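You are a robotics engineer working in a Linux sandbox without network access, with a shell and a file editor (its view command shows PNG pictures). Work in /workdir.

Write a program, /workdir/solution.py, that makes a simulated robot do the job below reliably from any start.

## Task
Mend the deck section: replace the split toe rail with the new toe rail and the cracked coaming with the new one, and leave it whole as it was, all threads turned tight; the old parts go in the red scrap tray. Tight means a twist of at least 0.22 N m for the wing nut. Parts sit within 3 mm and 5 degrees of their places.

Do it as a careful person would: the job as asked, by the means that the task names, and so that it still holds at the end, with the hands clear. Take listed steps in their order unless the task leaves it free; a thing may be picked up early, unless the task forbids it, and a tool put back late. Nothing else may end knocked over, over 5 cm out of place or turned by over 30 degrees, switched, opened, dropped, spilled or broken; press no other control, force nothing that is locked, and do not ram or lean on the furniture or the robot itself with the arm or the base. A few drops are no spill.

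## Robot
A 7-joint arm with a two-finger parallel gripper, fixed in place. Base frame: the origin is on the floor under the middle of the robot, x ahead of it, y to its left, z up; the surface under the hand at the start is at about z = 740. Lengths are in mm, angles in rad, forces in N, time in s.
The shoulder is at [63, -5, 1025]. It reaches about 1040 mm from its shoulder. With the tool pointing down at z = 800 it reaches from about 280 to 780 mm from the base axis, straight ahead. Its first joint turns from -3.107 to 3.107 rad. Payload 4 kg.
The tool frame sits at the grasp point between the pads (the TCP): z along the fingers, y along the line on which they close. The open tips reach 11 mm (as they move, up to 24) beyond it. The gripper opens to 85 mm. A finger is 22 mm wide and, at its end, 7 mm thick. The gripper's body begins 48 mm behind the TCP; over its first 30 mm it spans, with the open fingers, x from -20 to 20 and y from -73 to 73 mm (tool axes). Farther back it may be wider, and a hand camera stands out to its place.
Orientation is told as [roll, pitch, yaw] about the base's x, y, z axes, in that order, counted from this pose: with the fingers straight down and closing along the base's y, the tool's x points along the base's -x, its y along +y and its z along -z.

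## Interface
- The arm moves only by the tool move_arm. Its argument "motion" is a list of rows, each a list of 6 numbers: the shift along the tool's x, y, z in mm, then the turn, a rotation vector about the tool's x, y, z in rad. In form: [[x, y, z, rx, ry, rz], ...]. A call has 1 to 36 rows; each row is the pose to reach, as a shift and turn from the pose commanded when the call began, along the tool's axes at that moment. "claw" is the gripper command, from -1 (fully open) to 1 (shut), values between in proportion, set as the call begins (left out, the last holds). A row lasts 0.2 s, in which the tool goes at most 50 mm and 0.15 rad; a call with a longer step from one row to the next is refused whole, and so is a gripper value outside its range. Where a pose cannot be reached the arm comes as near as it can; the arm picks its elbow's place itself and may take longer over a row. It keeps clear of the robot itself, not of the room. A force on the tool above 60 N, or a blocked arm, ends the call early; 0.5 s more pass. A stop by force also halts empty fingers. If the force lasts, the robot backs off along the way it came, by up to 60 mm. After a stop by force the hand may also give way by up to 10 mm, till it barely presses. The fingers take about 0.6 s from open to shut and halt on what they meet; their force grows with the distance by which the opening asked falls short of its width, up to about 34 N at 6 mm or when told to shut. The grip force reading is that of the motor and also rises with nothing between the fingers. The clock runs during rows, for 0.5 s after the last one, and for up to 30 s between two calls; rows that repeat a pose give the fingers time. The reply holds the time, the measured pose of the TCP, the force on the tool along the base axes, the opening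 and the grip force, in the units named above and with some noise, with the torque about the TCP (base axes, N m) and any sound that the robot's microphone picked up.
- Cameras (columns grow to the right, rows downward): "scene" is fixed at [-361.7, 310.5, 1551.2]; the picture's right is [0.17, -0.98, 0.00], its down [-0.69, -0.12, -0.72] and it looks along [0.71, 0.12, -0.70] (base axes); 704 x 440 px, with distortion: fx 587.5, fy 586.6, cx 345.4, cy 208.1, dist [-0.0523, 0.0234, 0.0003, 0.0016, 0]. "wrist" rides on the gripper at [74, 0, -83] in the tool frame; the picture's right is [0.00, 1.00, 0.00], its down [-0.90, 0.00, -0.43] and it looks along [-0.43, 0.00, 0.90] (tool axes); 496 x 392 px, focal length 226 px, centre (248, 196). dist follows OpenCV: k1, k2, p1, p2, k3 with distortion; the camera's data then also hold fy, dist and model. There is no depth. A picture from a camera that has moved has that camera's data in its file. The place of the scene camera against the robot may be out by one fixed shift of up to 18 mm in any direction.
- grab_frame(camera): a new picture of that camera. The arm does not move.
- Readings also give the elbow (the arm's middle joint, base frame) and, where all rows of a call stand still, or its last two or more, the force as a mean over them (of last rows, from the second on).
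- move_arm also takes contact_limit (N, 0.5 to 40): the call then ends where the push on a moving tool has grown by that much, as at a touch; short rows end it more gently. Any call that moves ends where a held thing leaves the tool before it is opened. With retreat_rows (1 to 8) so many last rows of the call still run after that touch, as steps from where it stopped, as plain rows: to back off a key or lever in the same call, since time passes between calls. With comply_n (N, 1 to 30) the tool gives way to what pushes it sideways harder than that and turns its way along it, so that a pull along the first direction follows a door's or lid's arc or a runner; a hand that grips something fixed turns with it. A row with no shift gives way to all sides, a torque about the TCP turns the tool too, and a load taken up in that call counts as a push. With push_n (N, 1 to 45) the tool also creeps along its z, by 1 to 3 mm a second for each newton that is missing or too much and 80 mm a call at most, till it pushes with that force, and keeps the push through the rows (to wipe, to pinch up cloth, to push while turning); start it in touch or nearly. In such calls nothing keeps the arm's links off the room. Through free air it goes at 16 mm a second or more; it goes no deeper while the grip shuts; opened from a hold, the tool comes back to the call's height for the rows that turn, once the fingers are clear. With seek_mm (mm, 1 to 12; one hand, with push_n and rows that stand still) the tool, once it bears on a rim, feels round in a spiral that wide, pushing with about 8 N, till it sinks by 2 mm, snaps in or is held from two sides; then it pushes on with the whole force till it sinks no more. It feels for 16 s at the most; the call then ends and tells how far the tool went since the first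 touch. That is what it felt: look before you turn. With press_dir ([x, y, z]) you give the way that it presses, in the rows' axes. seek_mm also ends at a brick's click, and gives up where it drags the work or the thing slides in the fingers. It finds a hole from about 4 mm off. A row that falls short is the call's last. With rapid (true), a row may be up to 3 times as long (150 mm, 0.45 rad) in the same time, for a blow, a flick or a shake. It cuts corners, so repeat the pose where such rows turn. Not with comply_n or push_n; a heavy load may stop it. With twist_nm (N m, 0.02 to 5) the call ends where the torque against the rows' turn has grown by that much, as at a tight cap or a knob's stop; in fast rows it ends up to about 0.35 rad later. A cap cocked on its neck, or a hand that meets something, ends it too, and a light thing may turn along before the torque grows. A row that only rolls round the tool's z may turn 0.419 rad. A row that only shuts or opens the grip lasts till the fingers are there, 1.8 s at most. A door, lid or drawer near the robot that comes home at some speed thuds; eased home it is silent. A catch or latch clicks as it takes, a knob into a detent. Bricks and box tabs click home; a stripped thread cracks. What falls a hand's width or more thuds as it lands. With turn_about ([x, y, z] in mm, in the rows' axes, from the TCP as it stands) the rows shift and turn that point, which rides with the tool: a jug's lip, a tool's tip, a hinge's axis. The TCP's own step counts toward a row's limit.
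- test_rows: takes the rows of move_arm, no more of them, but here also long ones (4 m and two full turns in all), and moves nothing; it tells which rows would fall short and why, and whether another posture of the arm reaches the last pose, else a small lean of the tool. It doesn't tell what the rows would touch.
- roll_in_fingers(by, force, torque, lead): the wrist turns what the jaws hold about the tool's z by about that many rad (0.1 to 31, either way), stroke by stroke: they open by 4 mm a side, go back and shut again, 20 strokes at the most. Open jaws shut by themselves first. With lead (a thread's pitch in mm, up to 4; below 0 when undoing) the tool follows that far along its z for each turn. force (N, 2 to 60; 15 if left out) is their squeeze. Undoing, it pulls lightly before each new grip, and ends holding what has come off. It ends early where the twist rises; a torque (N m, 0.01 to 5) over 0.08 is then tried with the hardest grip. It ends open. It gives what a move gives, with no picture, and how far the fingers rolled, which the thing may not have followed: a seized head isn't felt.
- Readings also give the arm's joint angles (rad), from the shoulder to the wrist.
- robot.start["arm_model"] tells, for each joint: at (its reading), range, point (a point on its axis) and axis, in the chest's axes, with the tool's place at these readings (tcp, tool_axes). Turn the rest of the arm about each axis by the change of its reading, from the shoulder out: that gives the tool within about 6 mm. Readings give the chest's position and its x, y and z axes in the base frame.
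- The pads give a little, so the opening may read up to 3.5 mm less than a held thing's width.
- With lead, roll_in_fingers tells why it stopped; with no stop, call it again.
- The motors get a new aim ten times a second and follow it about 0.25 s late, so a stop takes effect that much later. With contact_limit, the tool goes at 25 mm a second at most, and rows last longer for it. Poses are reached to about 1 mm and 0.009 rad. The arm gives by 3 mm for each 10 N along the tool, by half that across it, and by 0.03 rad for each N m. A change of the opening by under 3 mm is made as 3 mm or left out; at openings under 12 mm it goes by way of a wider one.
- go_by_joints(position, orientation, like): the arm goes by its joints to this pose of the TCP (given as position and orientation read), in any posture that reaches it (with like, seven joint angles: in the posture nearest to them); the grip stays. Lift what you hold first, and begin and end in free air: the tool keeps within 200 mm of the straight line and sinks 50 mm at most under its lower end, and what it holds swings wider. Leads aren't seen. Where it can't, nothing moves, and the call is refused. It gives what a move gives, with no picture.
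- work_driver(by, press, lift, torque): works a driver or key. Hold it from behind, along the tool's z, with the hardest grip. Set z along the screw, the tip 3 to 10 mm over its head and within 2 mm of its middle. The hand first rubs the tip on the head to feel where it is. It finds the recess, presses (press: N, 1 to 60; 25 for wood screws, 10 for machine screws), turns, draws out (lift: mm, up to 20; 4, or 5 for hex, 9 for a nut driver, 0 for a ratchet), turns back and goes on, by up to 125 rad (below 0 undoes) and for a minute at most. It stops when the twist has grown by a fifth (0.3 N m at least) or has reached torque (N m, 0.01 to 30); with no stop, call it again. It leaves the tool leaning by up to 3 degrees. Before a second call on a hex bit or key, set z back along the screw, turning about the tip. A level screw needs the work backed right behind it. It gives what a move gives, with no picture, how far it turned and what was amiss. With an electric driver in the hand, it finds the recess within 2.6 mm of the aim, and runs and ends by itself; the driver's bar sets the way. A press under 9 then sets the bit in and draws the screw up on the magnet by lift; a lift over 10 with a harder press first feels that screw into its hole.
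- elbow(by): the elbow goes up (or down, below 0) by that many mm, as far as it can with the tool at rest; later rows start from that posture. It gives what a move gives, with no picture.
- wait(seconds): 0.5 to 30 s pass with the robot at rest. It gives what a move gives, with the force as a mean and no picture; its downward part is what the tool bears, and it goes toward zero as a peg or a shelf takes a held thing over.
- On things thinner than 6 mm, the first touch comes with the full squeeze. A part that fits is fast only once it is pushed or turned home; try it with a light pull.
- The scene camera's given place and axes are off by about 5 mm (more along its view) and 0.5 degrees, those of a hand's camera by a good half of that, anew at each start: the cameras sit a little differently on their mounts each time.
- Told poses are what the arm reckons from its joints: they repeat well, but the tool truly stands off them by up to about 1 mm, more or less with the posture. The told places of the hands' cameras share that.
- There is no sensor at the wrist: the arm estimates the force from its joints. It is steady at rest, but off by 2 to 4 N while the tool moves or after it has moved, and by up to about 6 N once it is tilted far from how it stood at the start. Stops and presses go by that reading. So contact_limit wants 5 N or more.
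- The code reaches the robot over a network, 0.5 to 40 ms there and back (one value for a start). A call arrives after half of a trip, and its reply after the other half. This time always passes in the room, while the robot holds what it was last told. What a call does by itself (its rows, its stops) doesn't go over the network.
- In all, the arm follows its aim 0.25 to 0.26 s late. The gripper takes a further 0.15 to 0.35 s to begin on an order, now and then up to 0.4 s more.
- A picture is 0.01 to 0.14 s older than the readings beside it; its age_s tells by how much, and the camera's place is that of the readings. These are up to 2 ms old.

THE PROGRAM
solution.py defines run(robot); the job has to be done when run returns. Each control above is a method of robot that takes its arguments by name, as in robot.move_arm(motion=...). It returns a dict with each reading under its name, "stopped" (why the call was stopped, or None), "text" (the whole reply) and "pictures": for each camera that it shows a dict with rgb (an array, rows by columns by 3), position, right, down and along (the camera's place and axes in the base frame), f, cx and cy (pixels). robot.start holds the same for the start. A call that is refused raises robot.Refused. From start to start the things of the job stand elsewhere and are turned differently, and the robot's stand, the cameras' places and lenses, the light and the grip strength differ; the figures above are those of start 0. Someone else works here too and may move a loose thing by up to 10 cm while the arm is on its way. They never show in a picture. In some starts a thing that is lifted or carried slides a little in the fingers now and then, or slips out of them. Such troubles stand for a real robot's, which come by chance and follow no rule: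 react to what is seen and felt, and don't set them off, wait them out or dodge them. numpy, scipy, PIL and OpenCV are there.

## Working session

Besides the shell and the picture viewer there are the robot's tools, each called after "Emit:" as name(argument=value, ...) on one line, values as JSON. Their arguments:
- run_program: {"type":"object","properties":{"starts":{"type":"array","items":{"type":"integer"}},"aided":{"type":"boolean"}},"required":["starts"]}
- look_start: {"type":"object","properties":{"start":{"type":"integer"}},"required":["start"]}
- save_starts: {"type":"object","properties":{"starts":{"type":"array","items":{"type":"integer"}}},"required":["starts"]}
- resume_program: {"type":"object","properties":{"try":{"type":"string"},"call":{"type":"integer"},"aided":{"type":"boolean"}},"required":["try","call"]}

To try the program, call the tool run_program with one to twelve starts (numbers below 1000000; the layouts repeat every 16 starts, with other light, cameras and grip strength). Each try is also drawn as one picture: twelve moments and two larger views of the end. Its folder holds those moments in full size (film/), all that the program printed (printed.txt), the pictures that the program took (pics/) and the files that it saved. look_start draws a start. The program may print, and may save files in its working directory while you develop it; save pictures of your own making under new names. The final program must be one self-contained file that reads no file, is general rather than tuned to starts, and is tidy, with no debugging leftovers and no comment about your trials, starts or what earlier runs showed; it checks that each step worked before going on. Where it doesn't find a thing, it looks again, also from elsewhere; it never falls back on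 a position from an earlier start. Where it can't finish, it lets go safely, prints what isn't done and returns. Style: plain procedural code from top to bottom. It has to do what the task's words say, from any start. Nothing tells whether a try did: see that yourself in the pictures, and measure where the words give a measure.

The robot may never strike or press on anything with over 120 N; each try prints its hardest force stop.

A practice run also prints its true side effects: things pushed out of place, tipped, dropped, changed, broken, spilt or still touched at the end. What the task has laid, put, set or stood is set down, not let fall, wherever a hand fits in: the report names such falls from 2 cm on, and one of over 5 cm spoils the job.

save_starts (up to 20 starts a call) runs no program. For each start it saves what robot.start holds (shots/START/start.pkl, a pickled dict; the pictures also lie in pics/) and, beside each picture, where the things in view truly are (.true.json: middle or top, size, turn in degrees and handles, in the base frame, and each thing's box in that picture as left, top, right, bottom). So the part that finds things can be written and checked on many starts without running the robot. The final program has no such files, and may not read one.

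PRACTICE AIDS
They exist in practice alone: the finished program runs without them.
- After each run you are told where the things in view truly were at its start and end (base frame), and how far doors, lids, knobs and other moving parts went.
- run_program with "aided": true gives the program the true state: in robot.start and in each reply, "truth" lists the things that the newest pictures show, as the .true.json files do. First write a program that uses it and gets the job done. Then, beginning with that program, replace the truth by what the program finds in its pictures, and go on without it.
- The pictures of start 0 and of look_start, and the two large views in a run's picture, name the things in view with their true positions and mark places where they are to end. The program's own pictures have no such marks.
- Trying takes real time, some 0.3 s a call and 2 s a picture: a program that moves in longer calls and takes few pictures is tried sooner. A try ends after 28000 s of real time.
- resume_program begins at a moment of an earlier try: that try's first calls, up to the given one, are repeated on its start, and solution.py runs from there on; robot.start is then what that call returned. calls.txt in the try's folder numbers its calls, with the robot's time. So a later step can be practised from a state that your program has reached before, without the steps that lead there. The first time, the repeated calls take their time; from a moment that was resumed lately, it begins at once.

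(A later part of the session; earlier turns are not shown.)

View /tmp/a.png

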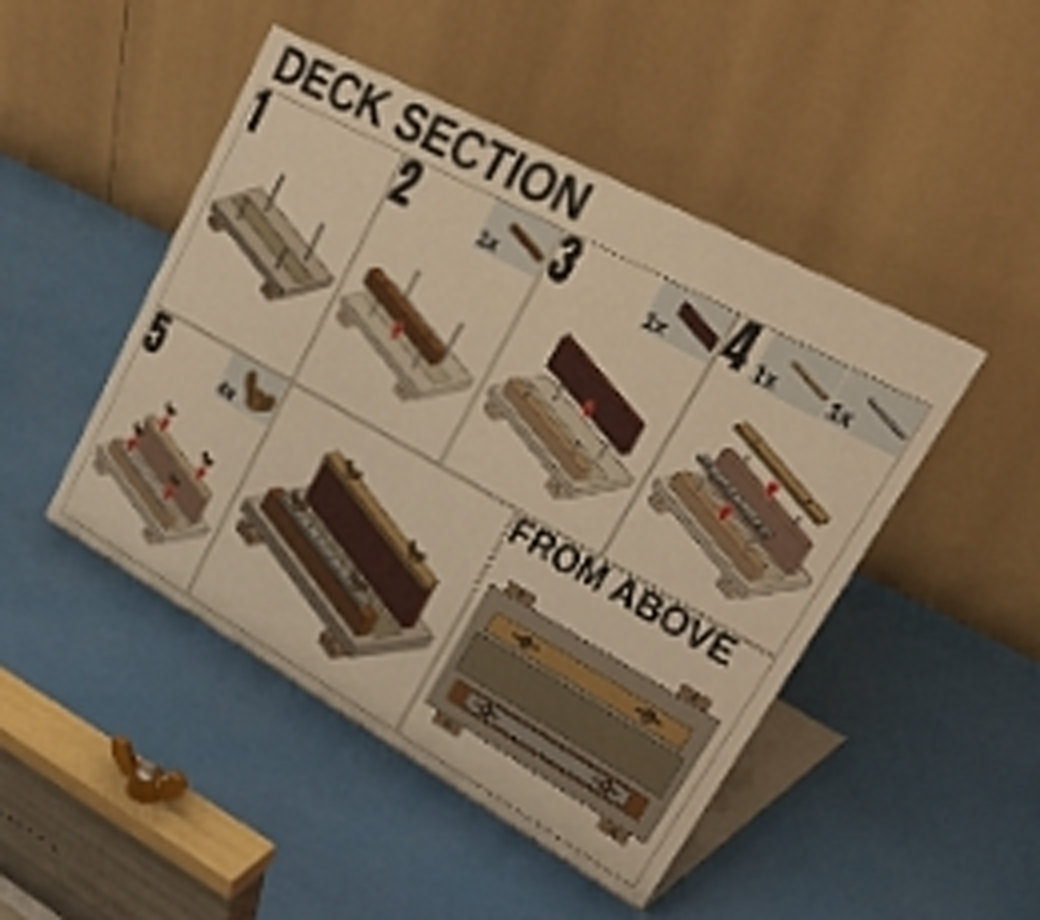

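View /tmp/b.png

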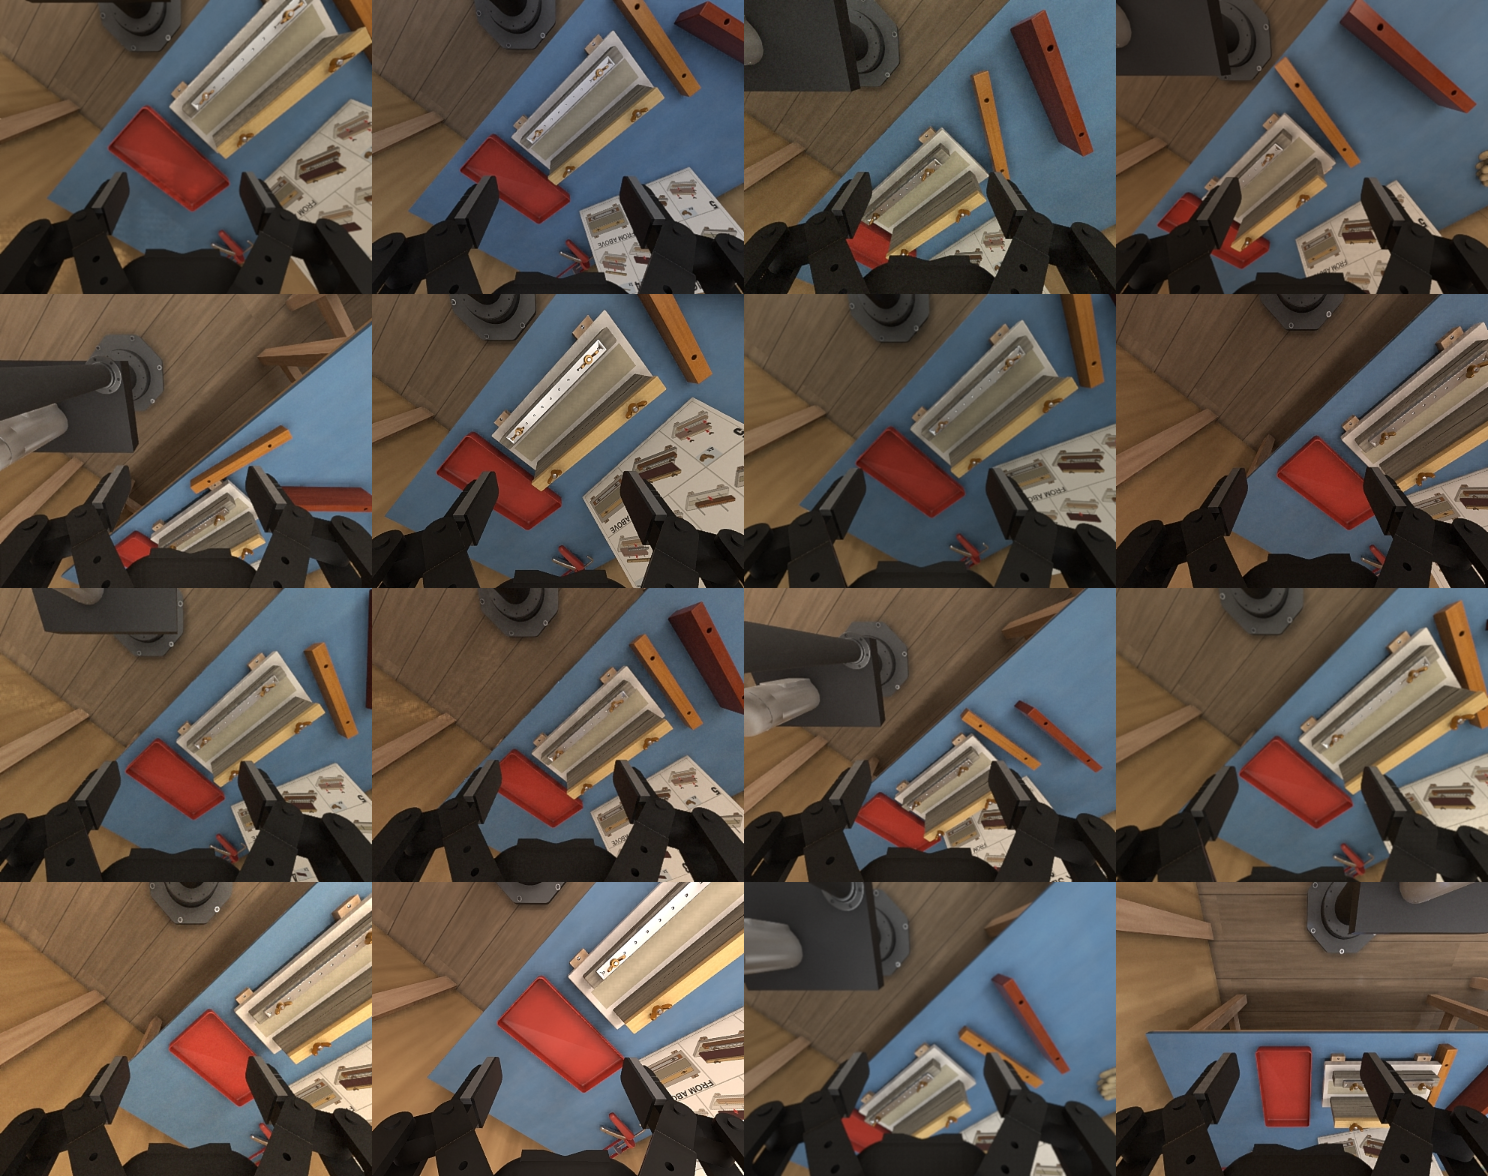

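```bash
mkdir -p /workdir/dev; cd /workdir; cat > dev/lib0.py <<'EOF'
import numpy as np, cv2, time, pickle
from scipy.spatial.transform import Rotation as Rot
np.set_printoptions(precision=2, suppress=True, linewidth=160)
R0 = np.diag([-1., 1., -1.])
S = {}
def rot_of(o): return Rot.from_euler('xyz', o).as_matrix() @ R0
def down(yaw, pitch=0.): return Rot.from_euler('z', yaw).as_matrix() @ Rot.from_euler('y', pitch).as_matrix() @ R0
def note(r, tag=''):
    S['r'] = r; S['p'] = np.array(r['position'], float); S['R'] = rot_of(r['orientation'])
    print(tag, 't', r['t'], 'p', r['position'], 'o', r['orientation'], 'F', r['force'], 'T', r['ft_torque'], 'w', r['gripper_width'], r['grip_force'], 'q', r['joint angles'], 'stop', r['stopped'], list(r.get('pictures', {})))
    return r
def rows_to(p, R, step=40, ang=0.14):
    d = S['R'].T @ (np.array(p, float) - S['p']); w = Rot.from_matrix(S['R'].T @ R).as_rotvec()
    n = int(max(1, np.ceil(np.linalg.norm(d) / step), np.ceil(np.linalg.norm(w) / ang)))
    return [list(np.r_[d, w] * (i + 1) / n) for i in range(n)]
def go(p, R, tag='go', step=40, **k):
    t0=time.time()
    r= note(S['robot'].move_arm(motion=rows_to(p, R, step), **k), tag)
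    return r
def grip(c, n=5):
    return note(S['robot'].move_arm(motion=[[0]*6]*n, claw=c), 'grip')
def things(r, name): return [t for t in r['truth'] if t['name'] == name]
EOF
cat dev/lib0.py > solution.py; cat >> solution.py <<'EOF'
def run(robot):
    S['robot'] = robot
    note(robot.start)
    print(robot.start['truth'])
    tr = things(robot.start, 'sheet track')[0]
    c = np.array(tr['centre']); a = np.radians(tr['yaw'])
    u = np.array([np.cos(a), np.sin(a), 0]); v = np.array([-u[1], u[0], 0])
    yaw = a + np.pi/2
    r = go(c + v*55 + [0,0,200], down(yaw))
    print(r['text']); print(r.keys())
    r = robot.grab_frame(camera='wrist'); print(r['text']); print(r.keys()); print(r.get('truth'))
    go(c + u*100 + [0,0,90], down(yaw)); robot.grab_frame(camera='wrist')
    go(c + u*100 + [0,0,40], down(a)); robot.grab_frame(camera='wrist')
    go(c + u*100 + [0,0,120], down(a)); 
    go(c + u*100 + v*110+ [0,0,120], down(yaw)); robot.grab_frame(camera='wrist')
    go(c + u*100 + v*110+ [0,0,85], down(a)); robot.grab_frame(camera='wrist')
    go(c + u*100 + v*110+ [0,0,160], down(a))
    for nm in ['new toe rail', 'new coaming']:
        t = things(robot.start, nm)[0]
        c2 = np.array(t['centre']); a2 = np.radians(t['yaw']); u2 = np.array([np.cos(a2), np.sin(a2), 0])
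        go([c2[0], c2[1], 980], down(a2))
        robot.grab_frame(camera='wrist')
        go(c2 - u2*60 + [0,0,t['size'][2]/2+40], down(a2))
        robot.grab_frame(camera='wrist')
        go([c2[0], c2[1], 980], down(a2))
    for cl in [-0.5, 0, 0.5, 0.8, 1]:
        grip(cl)
    robot.grab_frame(camera='wrist')
    print(robot.test_rows(motion=[[-400,0,0,0,0,0]]))
EOF
```

```text
(no output)
```

Emit:
run_program(starts=[0], aided=true)

```text
start 0: the program ran to its end; ended at 35 s after 29 calls; force stops 0; side effects: none; picture: runs/002_start0/film.png
truly, at the start (base frame, mm): new toe rail middle [205.0, 627.0, 759.0], turned 49.0 degrees; sheet track middle [295.0, 366.0, 825.0], turned -45.0 degrees; new coaming middle [156.0, 725.0, 782.0], turned 32.0 degrees; coaming cap middle [373.0, 443.0, 872.0], turned -45.0 degrees; wing nut middle [224.0, 436.0, 840.0], turned -45.0 degrees; wing nut middle [366.0, 295.0, 840.0], turned -45.0 degrees; wing nut middle [302.0, 514.0, 888.0], turned -45.0 degrees; wing nut middle [443.0, 373.0, 888.0], turned -45.0 degrees; split toe rail middle [295.0, 366.0, 801.0], turned -45.0 degrees; cracked coaming middle [373.0, 443.0, 824.0], turned -45.0 degrees; red scrap tray top [583.0, 209.0, 744.0], turned -45.0 degrees; red scrap tray middle [583.0, 209.0, 757.0], turned -45.0 degrees
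truly, at the end (base frame, mm): new toe rail middle [205.0, 627.0, 759.0], turned 49.0 degrees; sheet track middle [295.0, 366.0, 825.0], turned -45.0 degrees; new coaming middle [156.0, 725.0, 782.0], turned 32.0 degrees; coaming cap middle [373.0, 443.0, 872.0], turned -45.0 degrees; wing nut middle [224.0, 436.0, 840.0], turned -45.0 degrees; wing nut middle [302.0, 514.0, 888.0], turned -45.0 degrees; split toe rail middle [295.0, 366.0, 801.0], turned -45.0 degrees; cracked coaming middle [373.0, 443.0, 824.0], turned -45.0 degrees
 -0.07, 0.1] w 42.0 0.0 q [1.468, 1.286, -0.258, 0.035, 0.251, 1.815, 2.224] stop None []
grip t 30.6 p [127.4, 706.2, 914.4] o [0.009, 0.0, 0.562] F [-1.6, -2.2, -0.7] T [0.39, -0.05, 0.1] w 21.2 0.2 q [1.468, 1.286, -0.258, 0.035, 0.251, 1.815, 2.224] stop None []
grip t 32.5 p [127.4, 706.2, 914.4] o [0.009, 0.0, 0.562] F [-1.7, -2.2, -0.8] T [0.38, -0.05, 0.1] w 8.3 0.0 q [1.468, 1.286, -0.258, 0.035, 0.251, 1.815, 2.224] stop None []
grip t 34.5 p [127.4, 706.2, 914.4] o [0.009, 0.0, 0.562] F [-1.6, -2.4, -0.9] T [0.42, -0.05, 0.11] w 0.0 27.7 q [1.468, 1.286, -0.258, 0.035, 0.251, 1.815, 2.224] stop None []
{'stopped': None, 'text': 'would fall short: row 1 (row 1: joint 4 at its end (1 is at the shoulder); short by 396.0 mm and 0.0 rad; no clear posture reaches the last pose from here)', 'would fall short': 'row 1 (row 1: joint 4 at its end (1 is at the shoulder); short by 396.0 mm and 0.0 rad; no clear posture reaches the last pose from here)', 'truth': [{'name': 'new toe rail', 'centre': [205.0, 627.0, 759.0], 'size': [320.0, 32.0, 38.0], 'yaw': 49.0, 'tilt': 0, 'foot_top_z': [740.0, 778.0]}, {'name': 'sheet track', 'centre': [295.0, 366.0, 825.0], 'size': [270.0, 24.0, 10.0], 'yaw': -45.0, 'tilt': 0, 'foot_top_z': [820.0, 830.0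]}, {'name': 'new coaming', 'centre': [156.0, 725.0, 782.0], 'size': [320.0, 24.0, 84.0], 'yaw': 32.0, 'tilt': 0, 'foot_top_z': [740.0, 824.0]}, {'name': 'coaming cap', 'centre': [373.0, 443.0, 872.0], 'size': [320.0, 30.0, 12.0], 'yaw': -45.0, 'tilt': 0, 'foot_top_z': [866.0, 878.0]}, {'name': 'wing nut', 'centre': [224.0, 436.0, 840.0], 'size': [41.0, 17.0, 21.0], 'yaw': -45.0, 'tilt': 0, 'foot_top_z': [830.0, 851.0]}, {'name': 'wing nut', 'centre': [366.0, 295.0, 840.0], 'size': [41.0, 17.0, 21.0], 'yaw': -45.0, 'tilt': 0, 'foot_top_z': [830.0, 851.0]}, {'name': 'wing nut', 'centre': [302.0, 514.0, 888.0], 'size': [41.0, 17.0, 21.0], 'yaw': -45.0, 'tilt': 0, 'foot_top_z': [878.0, 899.0]}, {'name': 'wing nut', 'centre': [443.0, 373.0, 888.0], 'size': [41.0, 17.0, 21.0], 'yaw': -45.0, 'tilt': 0, 'foot_top_z': [878.0, 899.0]}, {'name': 'split toe rail', 'centre': [295.0, 366.0, 801.0], 'size': [320.0, 32.0, 38.0], 'yaw': -45.0, 'tilt': 0, 'foot_top_z': [782.0, 820.0]}, {'name': 'cracked coaming', 'centre': [373.0, 443.0, 824.0], 'size': [320.0, 24.0, 84.0], 'yaw': -45.0, 'tilt': 0, 'foot_top_z': [782.0, 866.0]}, {'name': 'red scrap tray', 'top': [583.0, 209.0, 744.0], 'size': [163.0, 343.0], 'yaw': -45.0}], 'pictures': {}}
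```

```bash
cd /workdir; ls -R runs/002_start0 | head -60; cut -c1-330 runs/002_start0/printed.txt; cat runs/002_start0/calls.txt | cut -c1-200
```

```text
runs/002_start0:
calls.txt
film
film.png
pics
printed.txt
solution.py

runs/002_start0/film:
00_0s.png
01_6s.png
02_6s.png
03_13s.png
04_13s.png
05_19s.png
06_19s.png
07_25s.png
08_25s.png
09_31s.png
10_31s.png
11_35s.png

runs/002_start0/pics:
000_scene.json
000_scene.png
000_wrist.json
000_wrist.png
002_wrist.json
002_wrist.png
004_wrist.json
004_wrist.png
007_wrist.json
007_wrist.png
010_wrist.json
010_wrist.png
013_wrist.json
013_wrist.png
016_wrist.json
016_wrist.png
019_wrist.json
019_wrist.png
022_wrist.json
022_wrist.png
024_wrist.json
024_wrist.png
033_wrist.json
033_wrist.png
 t 0.0 p [385.9, 250.4, 1117.9] o [0.0, -0.002, -0.002] F [0.0, 0.0, 0.0] T [0.0, 0.0, 0.0] w 85.2 0.1 q [0.511, 0.239, -0.188, 1.356, 0.045, 1.548, 2.443] stop None ['scene', 'wrist']
[{'name': 'new toe rail', 'centre': [205.0, 627.0, 759.0], 'size': [320.0, 32.0, 38.0], 'yaw': 49.0, 'tilt': 0, 'foot_top_z': [740.0, 778.0]}, {'name': 'sheet track', 'centre': [295.0, 366.0, 825.0], 'size': [270.0, 24.0, 10.0], 'yaw': -45.0, 'tilt': 0, 'foot_top_z': [820.0, 830.0]}, {'name': 'new coaming', 'centre': [156.0, 725
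go t 1.9 p [333.0, 405.4, 1025.0] o [0.0, 0.001, 0.781] F [0.0, 0.4, -2.0] T [0.29, -0.05, 0.06] w 85.2 0.0 q [0.728, 0.483, -0.408, 1.333, 0.19, 1.363, 2.791] stop None []
t: 1.9
position: [333.0, 405.4, 1025.0]
orientation: [0.0, 0.001, 0.781]
force: [0.0, 0.4, -2.0]
ft_torque: [0.29, -0.05, 0.06]
gripper_width: 85.2
grip_force: 0.0
joint angles: [0.728, 0.483, -0.408, 1.333, 0.19, 1.363, 2.791]
elbow: [207.9, 124.0, 1398.0]
joints allow a turn about the tool's z of: [6.283, -0.873]
chest position: [-0.0, -0.1, 1024.7]
chest axes: [[1.0, 0.0001, 0.0], [-0.0001, 1.0, 0.0], [0.0, 0.0, 1.0]]
dict_keys(['stopped', 'text', 't', 'position', 'orientation', 'force', 'ft_torque', 'gripper_width', 'grip_force', 'joint angles', 'elbow', "joints allow a turn about the tool's z of", 'chest position', 'chest axes', 'truth', 'pictures'])
taken
dict_keys(['stopped', 'text', 'taken', 'truth', 'pictures'])
[{'name': 'new toe rail', 'centre': [205.0, 627.0, 759.0], 'size': [320.0, 32.0, 38.0], 'yaw': 49.0, 'tilt': 0, 'foot_top_z': [740.0, 778.0]}, {'name': 'sheet track', 'centre': [295.0, 366.0, 825.0], 'size': [270.0, 24.0, 10.0], 'yaw': -45.0, 'tilt': 0, 'foot_top_z': [820.0, 830.0]}, {'name': 'new coaming', 'centre': [156.0, 725
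go t 3.2 p [366.6, 294.7, 914.8] o [0.004, 0.0, 0.791] F [-1.9, -2.1, 0.3] T [0.48, -0.24, 0.06] w 85.2 0.2 q [0.457, 0.461, -0.429, 1.768, 0.225, 0.962, 2.957] stop None []
go t 6.3 p [365.8, 295.1, 865.0] o [0.0, -0.007, -0.784] F [-0.6, -1.6, 0.4] T [0.36, -0.11, 0.18] w 85.2 0.1 q [0.759, 0.497, -0.014, 1.848, 0.019, 0.796, 1.574] stop None []
go t 7.5 p [366.2, 295.2, 945.7] o [0.004, 0.002, -0.784] F [-3.1, -2.8, -0.8] T [0.65, -0.47, -0.04] w 85.2 0.1 q [0.737, 0.377, -0.037, 1.733, 0.014, 1.028, 1.58] stop None []
go t 10.5 p [444.1, 372.5, 944.0] o [0.002, 0.002, 0.782] F [-1.1, -0.9, -0.9] T [0.21, -0.13, 0.06] w 85.2 0.0 q [0.56, 0.649, -0.372, 1.318, 0.236, 1.218, 2.978] stop None []
go t 13.5 p [443.1, 373.8, 910.3] o [-0.002, -0.002, -0.789] F [-1.0, -0.7, 0.9] T [0.18, -0.15, 0.01] w 85.2 0.1 q [0.78, 0.649, 0.014, 1.384, -0.009, 1.11, 1.588] stop None []
go t 14.4 p [443.4, 373.0, 984.9] o [0.002, -0.002, -0.785] F [-3.1, -0.4, -0.4] T [0.24, -0.45, 0.13] w 85.2 0.1 q [0.789, 0.581, 0.033, 1.255, -0.017, 1.306, 1.6] stop None []
go t 17.4 p [204.3, 626.1, 981.0] o [0.0, 0.003, 0.857] F [-0.6, -2.1, -0.5] T [0.55, -0.08, 0.09] w 85.2 0.1 q [1.248, 0.92, -0.328, 0.653, 0.258, 1.597, 2.555] stop None []
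go t 18.9 p [165.0, 582.0, 818.7] o [0.005, -0.002, 0.855] F [-1.1, -1.0, 0.5] T [0.33, -0.26, -0.06] w 85.2 0.0 q [1.237, 0.902, -0.305, 1.243, 0.274, 1.031, 2.426] stop None []
go t 20.5 p [205.2, 626.6, 979.7] o [0.002, 0.0, 0.855] F [-2.0, -2.6, -1.4] T [0.57, -0.3, 0.05] w 85.2 0.0 q [1.241, 0.918, -0.339, 0.661, 0.265, 1.588, 2.55] stop None []
go t 21.8 p [179.2, 676.4, 978.9] o [-0.002, -0.005, 0.707] F [-1.5, -1.4, -1.2] T [0.39, -0.32, 0.01] w 85.2 0.1 q [1.393, 1.196, -0.276, 0.03, 0.278, 1.915, 2.447] stop None []
go t 23.4 p [104.8, 693.5, 864.7] o [0.0, 0.0, 0.553] F [-1.5, -1.0, -1.9] T [0.29, -0.21, 0.06] w 85.2 0.0 q [1.443, 1.152, -0.274, 0.517, 0.25, 1.491, 2.117] stop None []
go t 24.8 p [127.2, 706.1, 914.0] o [0.007, 0.0, 0.562] F [-1.2, -2.1, -1.2] T [0.32, -0.09, 0.11] w 85.2 0.1 q [1.47, 1.288, -0.258, 0.031, 0.251, 1.817, 2.225] stop None []
grip t 26.8 p [127.4, 706.2, 914.4] o [0.009, 0.0, 0.562] F [-1.6, -2.2, -0.9] T [0.4, -0.05, 0.09] w 63.9 0.1 q [1.468, 1.286, -0.258, 0.035, 0.251, 1.815, 2.224] stop None []
grip t 28.7 p [127.4, 706.2, 914.4] o [0.009, 0.0, 0.562] F [-1.6, -2.3, -0.8] T [0.39, -0.07, 0.1] w 42.0 0.0 q [1.468, 1.286, -0.258, 0.035, 0.251, 1.815, 2.224] stop None []
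grip t 30.6 p [127.4, 706.2, 914.4] o [0.009, 0.0, 0.562] F [-1.6, -2.2, -0.7] T [0.39, -0.05, 0.1] w 21.2 0.2 q [1.468, 1.286, -0.258, 0.035, 0.251, 1.815, 2.224] stop None []
grip t 32.5 p [127.4, 706.2, 914.4] o [0.009, 0.0, 0.562] F [-1.7, -2.2, -0.8] T [0.38, -0.05, 0.1] w 8.3 0.0 q [1.468, 1.286, -0.258, 0.035, 0.251, 1.815, 2.224] stop None []
grip t 34.5 p [127.4, 706.2, 914.4] o [0.009, 0.0, 0.562] F [-1.6, -2.4, -0.9] T [0.42, -0.05, 0.11] w 0.0 27.7 q [1.468, 1.286, -0.258, 0.035, 0.251, 1.815, 2.224] stop None []
{'stopped': None, 'text': 'would fall short: row 1 (row 1: joint 4 at its end (1 is at the shoulder); short by 396.0 mm and 0.0 rad; no clear posture reaches the last pose from here)', 'would fall short': 'row 1 (row 1: joint 4 at its end (1 is at the shoulder); short by 396.0 mm and 0.0 rad; no clear posture reaches the last po
1 1.9 s move_arm
2 1.9 s grab_frame
3 3.2 s move_arm
4 3.3 s grab_frame
5 6.3 s move_arm
6 6.4 s grab_frame
7 7.5 s move_arm
8 10.5 s move_arm
9 10.6 s grab_frame
10 13.5 s move_arm
11 13.5 s grab_frame
12 14.4 s move_arm
13 17.4 s move_arm
14 17.4 s grab_frame
15 18.9 s move_arm
16 19.0 s grab_frame
17 20.5 s move_arm
18 21.8 s move_arm
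19 21.8 s grab_frame
20 23.4 s move_arm
21 23.4 s grab_frame
22 24.8 s move_arm
23 26.8 s move_arm
24 28.7 s move_arm
25 30.6 s move_arm
26 32.5 s move_arm
27 34.5 s move_arm
28 34.5 s grab_frame
29 34.5 s test_rows
```

```bash
cd /workdir; cat > dev/mont.py <<'EOF'
import sys,cv2,numpy as np
out=sys.argv[1]; cols=int(sys.argv[2]); sc=float(sys.argv[3]); fs=sys.argv[4:]
ims=[]
for f in fs:
    i=cv2.imread(f); i=cv2.resize(i,None,fx=sc,fy=sc,interpolation=cv2.INTER_CUBIC if sc>1 else cv2.INTER_AREA)
    cv2.putText(i,f.split('/')[-1][:-4],(4,14),0,0.5,(0,255,255),1); ims.append(i)
h=max(i.shape[0] for i in ims); w=max(i.shape[1] for i in ims)
ims=[cv2.copyMakeBorder(i,0,h-i.shape[0],0,w-i.shape[1],0) for i in ims]
while len(ims)%cols: ims.append(np.zeros_like(ims[0]))
cv2.imwrite(out,np.vstack([np.hstack(ims[k:k+cols]) for k in range(0,len(ims),cols)]))
EOF
P=runs/002_start0/pics; python3 dev/mont.py /tmp/a.png 2 1.6 $P/002_wrist.png $P/004_wrist.png $P/007_wrist.png $P/013_wrist.png;  python3 dev/mont.py /tmp/b.png 3 1 $P/010_wrist.png $P/016_wrist.png $P/019_wrist.png $P/022_wrist.png $P/024_wrist.png $P/033_wrist.png
```

```text
(no output)
```

View /tmp/a.png

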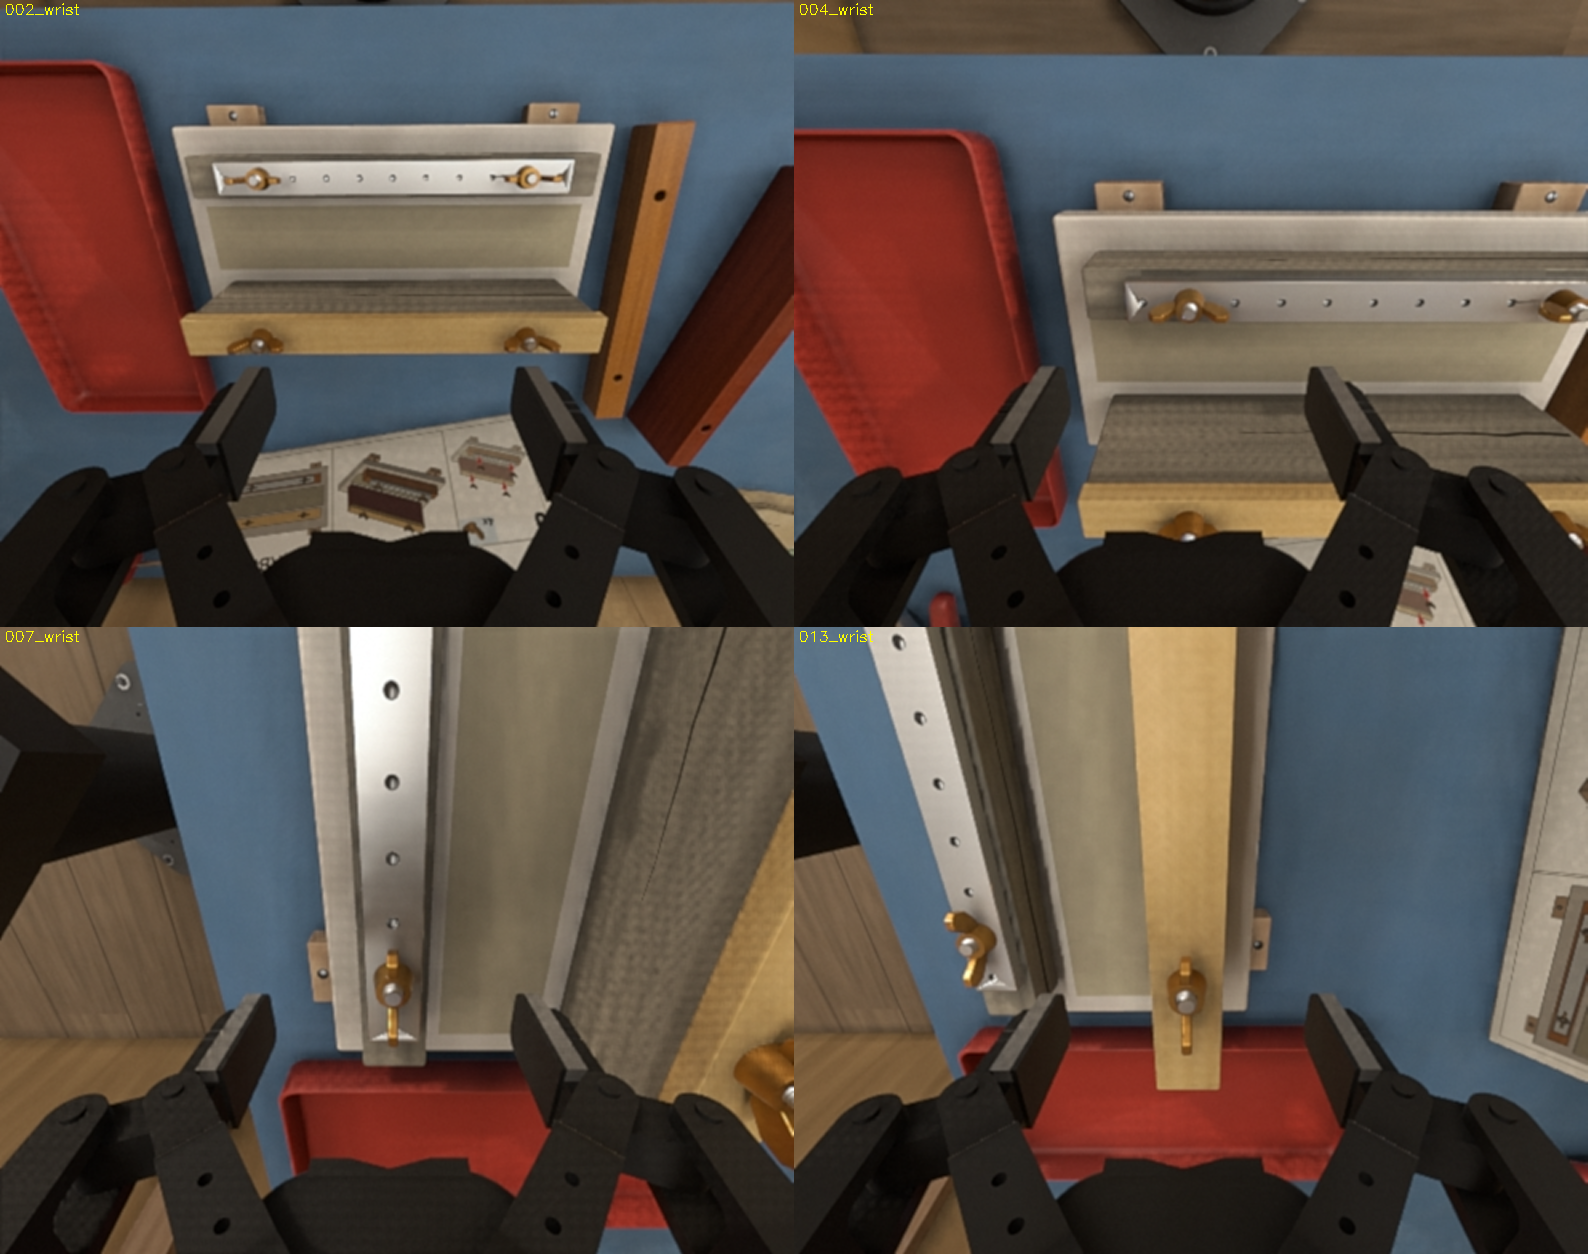

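View /tmp/b.png

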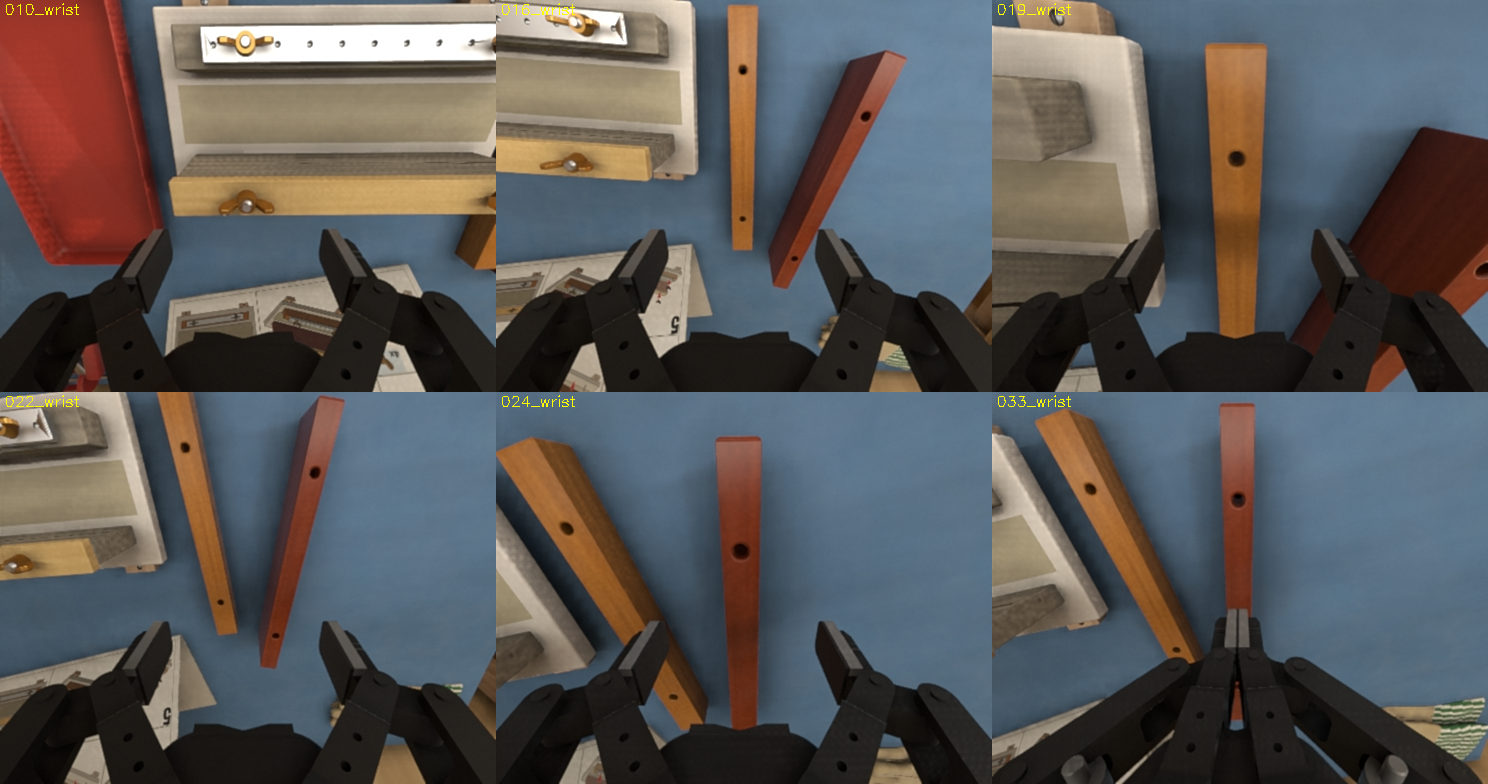

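```bash
cd /workdir; cat >> dev/lib0.py <<'EOF'
def fine(p, R, tag='fine', n=3, **k):
    for i in range(n):
        go(p, R, tag, **k)
        if np.linalg.norm(S['p']-p) < 0.4 and np.linalg.norm(Rot.from_matrix(S['R'].T@R).as_rotvec()) < 0.004: break
def claw(w): return 1 - 2*w/85.
def pic(tag=''):
    r = S['robot'].grab_frame(camera='wrist')
    print('pic', tag, [(t['name'], t['centre'], t['yaw'], t['tilt']) for t in r.get('truth', []) if 'centre' in t and any(k in t['name'] for k in S.get('show', ['nut']))])
    return r
def extra(r):
    print('   ', {k: v for k, v in r.items() if k not in ('text','t','position','orientation','force','ft_torque','gripper_width','grip_force','joint angles','elbow','chest position','chest axes','truth','pictures')})
EOF
cat dev/lib0.py > solution.py; cat >> solution.py <<'EOF'
def run(robot):
    S['robot'] = robot
    note(robot.start)
    tr = things(robot.start, 'sheet track')[0]
    c = np.array(tr['centre']); a = np.radians(tr['yaw'])
    u = np.array([np.cos(a), np.sin(a), 0]); v = np.array([-u[1], u[0], 0])
    R = down(a)
    park = c - v*110; park[2] = 740
    go(park + [0,0,200], R)
    for w in [85, 50, 32, 17, 6]:
        go(park + [0,0,35], R, claw=claw(w))
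        grip(claw(w))
        go(park + [0,0,5], R, 'touch', step=2, contact_limit=6)
        note(robot.wait(seconds=1))
    go(park + [0,0,200], R)
    n = c + u*100; n[2] = 830
    go(n + [0,0,90], R, claw=claw(35))
    fine(n + [0,0,27], R); pic()
    grip(1); pic()
    for i in range(4):
        r = note(robot.roll_in_fingers(by=-31, lead=-1.25, torque=0.6), 'roll'); extra(r); pic()
        if r['gripper_width'] < 20 and r['grip_force'] > 5: break
    go(S['p'] + [0,0,20], R); pic()
    go(S['p'] + [0,0,60], R); pic()
EOF
```

```text
(no output)
```

Emit:
run_program(starts=[0], aided=true)

```text
start 0: the program ran to its end; ended at 249 s after 39 calls; force stops 0; side effects: none; picture: runs/003_start0/film.png
truly, at the start (base frame, mm): new toe rail middle [205.0, 627.0, 759.0], turned 49.0 degrees; sheet track middle [295.0, 366.0, 825.0], turned -45.0 degrees; new coaming middle [156.0, 725.0, 782.0], turned 32.0 degrees; coaming cap middle [373.0, 443.0, 872.0], turned -45.0 degrees; wing nut middle [224.0, 436.0, 840.0], turned -45.0 degrees; wing nut middle [366.0, 295.0, 840.0], turned -45.0 degrees; wing nut middle [302.0, 514.0, 888.0], turned -45.0 degrees; wing nut middle [443.0, 373.0, 888.0], turned -45.0 degrees; split toe rail middle [295.0, 366.0, 801.0], turned -45.0 degrees; cracked coaming middle [373.0, 443.0, 824.0], turned -45.0 degrees; red scrap tray top [583.0, 209.0, 744.0], turned -45.0 degrees; red scrap tray middle [583.0, 209.0, 757.0], turned -45.0 degrees
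truly, at the end (base frame, mm): new toe rail middle [205.0, 627.0, 759.0], turned 49.0 degrees; sheet track middle [295.0, 366.0, 825.0], turned -45.0 degrees; new coaming middle [156.0, 725.0, 782.0], turned 32.0 degrees; coaming cap middle [373.0, 443.0, 872.0], turned -45.0 degrees; wing nut middle [224.0, 436.0, 840.0], turned -45.0 degrees; wing nut middle [366.0, 295.0, 842.0], turned -57.0 degrees; wing nut middle [302.0, 514.0, 888.0], turned -45.0 degrees; wing nut middle [443.0, 373.0, 888.0], turned -45.0 degrees; split toe rail middle [295.0, 366.0, 801.0], turned -45.0 degrees; cracked coaming middle [373.0, 443.0, 824.0], turned -45.0 degrees; red scrap tray top [583.0, 209.0, 744.0], turned -45.0 degrees; red scrap tray middle [583.0, 209.0, 757.0], turned -45.0 degrees
op None []
pic  [('wing nut', [224.0, 436.0, 840.0], -45.0, 0), ('wing nut', [366.0, 295.0, 840.0], -45.0, 0), ('wing nut', [302.0, 514.0, 888.0], -45.0, 0), ('wing nut', [443.0, 373.0, 888.0], -45.0, 0)]
roll t 119.3 p [365.9, 295.1, 860.7] o [-0.005, -0.01, 1.339] F [-1.6, -2.5, -0.9] T [0.5, -0.29, -0.11] w 44.0 0.0 q [0.087, 0.799, -1.105, 1.841, 0.838, 1.04, 2.946] stop None []
    {'stopped': None, 'mean force': [-1.64, -2.41, -0.98], 'fingers rolled': -10.838, 'strokes': 7}
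pic  [('wing nut', [224.0, 436.0, 840.0], -45.0, 0), ('wing nut', [366.0, 295.0, 842.0], 55.0, 0), ('wing nut', [302.0, 514.0, 888.0], -45.0, 0), ('wing nut', [443.0, 373.0, 888.0], -45.0, 0)]
roll t 202.3 p [365.3, 294.8, 863.6] o [0.019, 0.002, -0.862] F [-0.8, -0.3, 0.6] T [0.15, -0.05, 0.12] w 22.4 0.1 q [0.349, 0.574, -0.604, 1.857, 0.435, 0.826, 1.107] stop None []
    {'stopped': None, 'mean force': [-0.93, -0.22, 0.74], 'fingers rolled': -10.402, 'strokes': 8}
pic  [('wing nut', [224.0, 436.0, 840.0], -45.0, 0), ('wing nut', [366.0, 295.0, 842.0], -29.0, 0), ('wing nut', [302.0, 514.0, 888.0], -45.0, 0), ('wing nut', [443.0, 373.0, 888.0], -45.0, 0)]
roll t 246.3 p [365.5, 294.7, 867.1] o [0.024, 0.019, -1.731] F [-2.8, -0.8, 0.4] T [0.16, -0.16, 0.06] w 7.1 33.5 q [0.492, 0.515, -0.393, 1.868, 0.284, 0.782, 0.374] stop the grip shut on nothing []
    {'stopped': 'the grip shut on nothing', 'mean force': [-2.53, -0.98, 0.48], 'fingers rolled': -5.411, 'strokes': 3}
pic  [('wing nut', [224.0, 436.0, 840.0], -45.0, 0), ('wing nut', [366.0, 295.0, 842.0], -99.0, 0), ('wing nut', [302.0, 514.0, 888.0], -45.0, 0), ('wing nut', [443.0, 373.0, 888.0], -45.0, 0)]
go t 248.3 p [365.6, 295.1, 887.7] o [0.004, -0.002, -0.785] F [-1.1, -0.5, -1.8] T [0.14, -0.18, 0.09] w 0.0 27.3 q [0.305, 0.557, -0.674, 1.808, 0.429, 0.922, 1.187] stop stopped in row 7: the held thing left the tool; the commanded pose is now the measured one []
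pic  [('wing nut', [224.0, 436.0, 840.0], -45.0, 0), ('wing nut', [366.0, 295.0, 842.0], -57.0, 0), ('wing nut', [302.0, 514.0, 888.0], -45.0, 0), ('wing nut', [443.0, 373.0, 888.0], -45.0, 0)]
go t 249.3 p [365.4, 295.1, 947.7] o [0.004, 0.0, -0.787] F [-0.7, -1.2, -0.1] T [0.34, -0.1, -0.1] w 0.0 27.4 q [0.264, 0.473, -0.726, 1.714, 0.351, 1.084, 1.253] stop None []
pic  [('wing nut', [224.0, 436.0, 840.0], -45.0, 0), ('wing nut', [366.0, 295.0, 842.0], -57.0, 0), ('wing nut', [302.0, 514.0, 888.0], -45.0, 0), ('wing nut', [443.0, 373.0, 888.0], -45.0, 0)]
```

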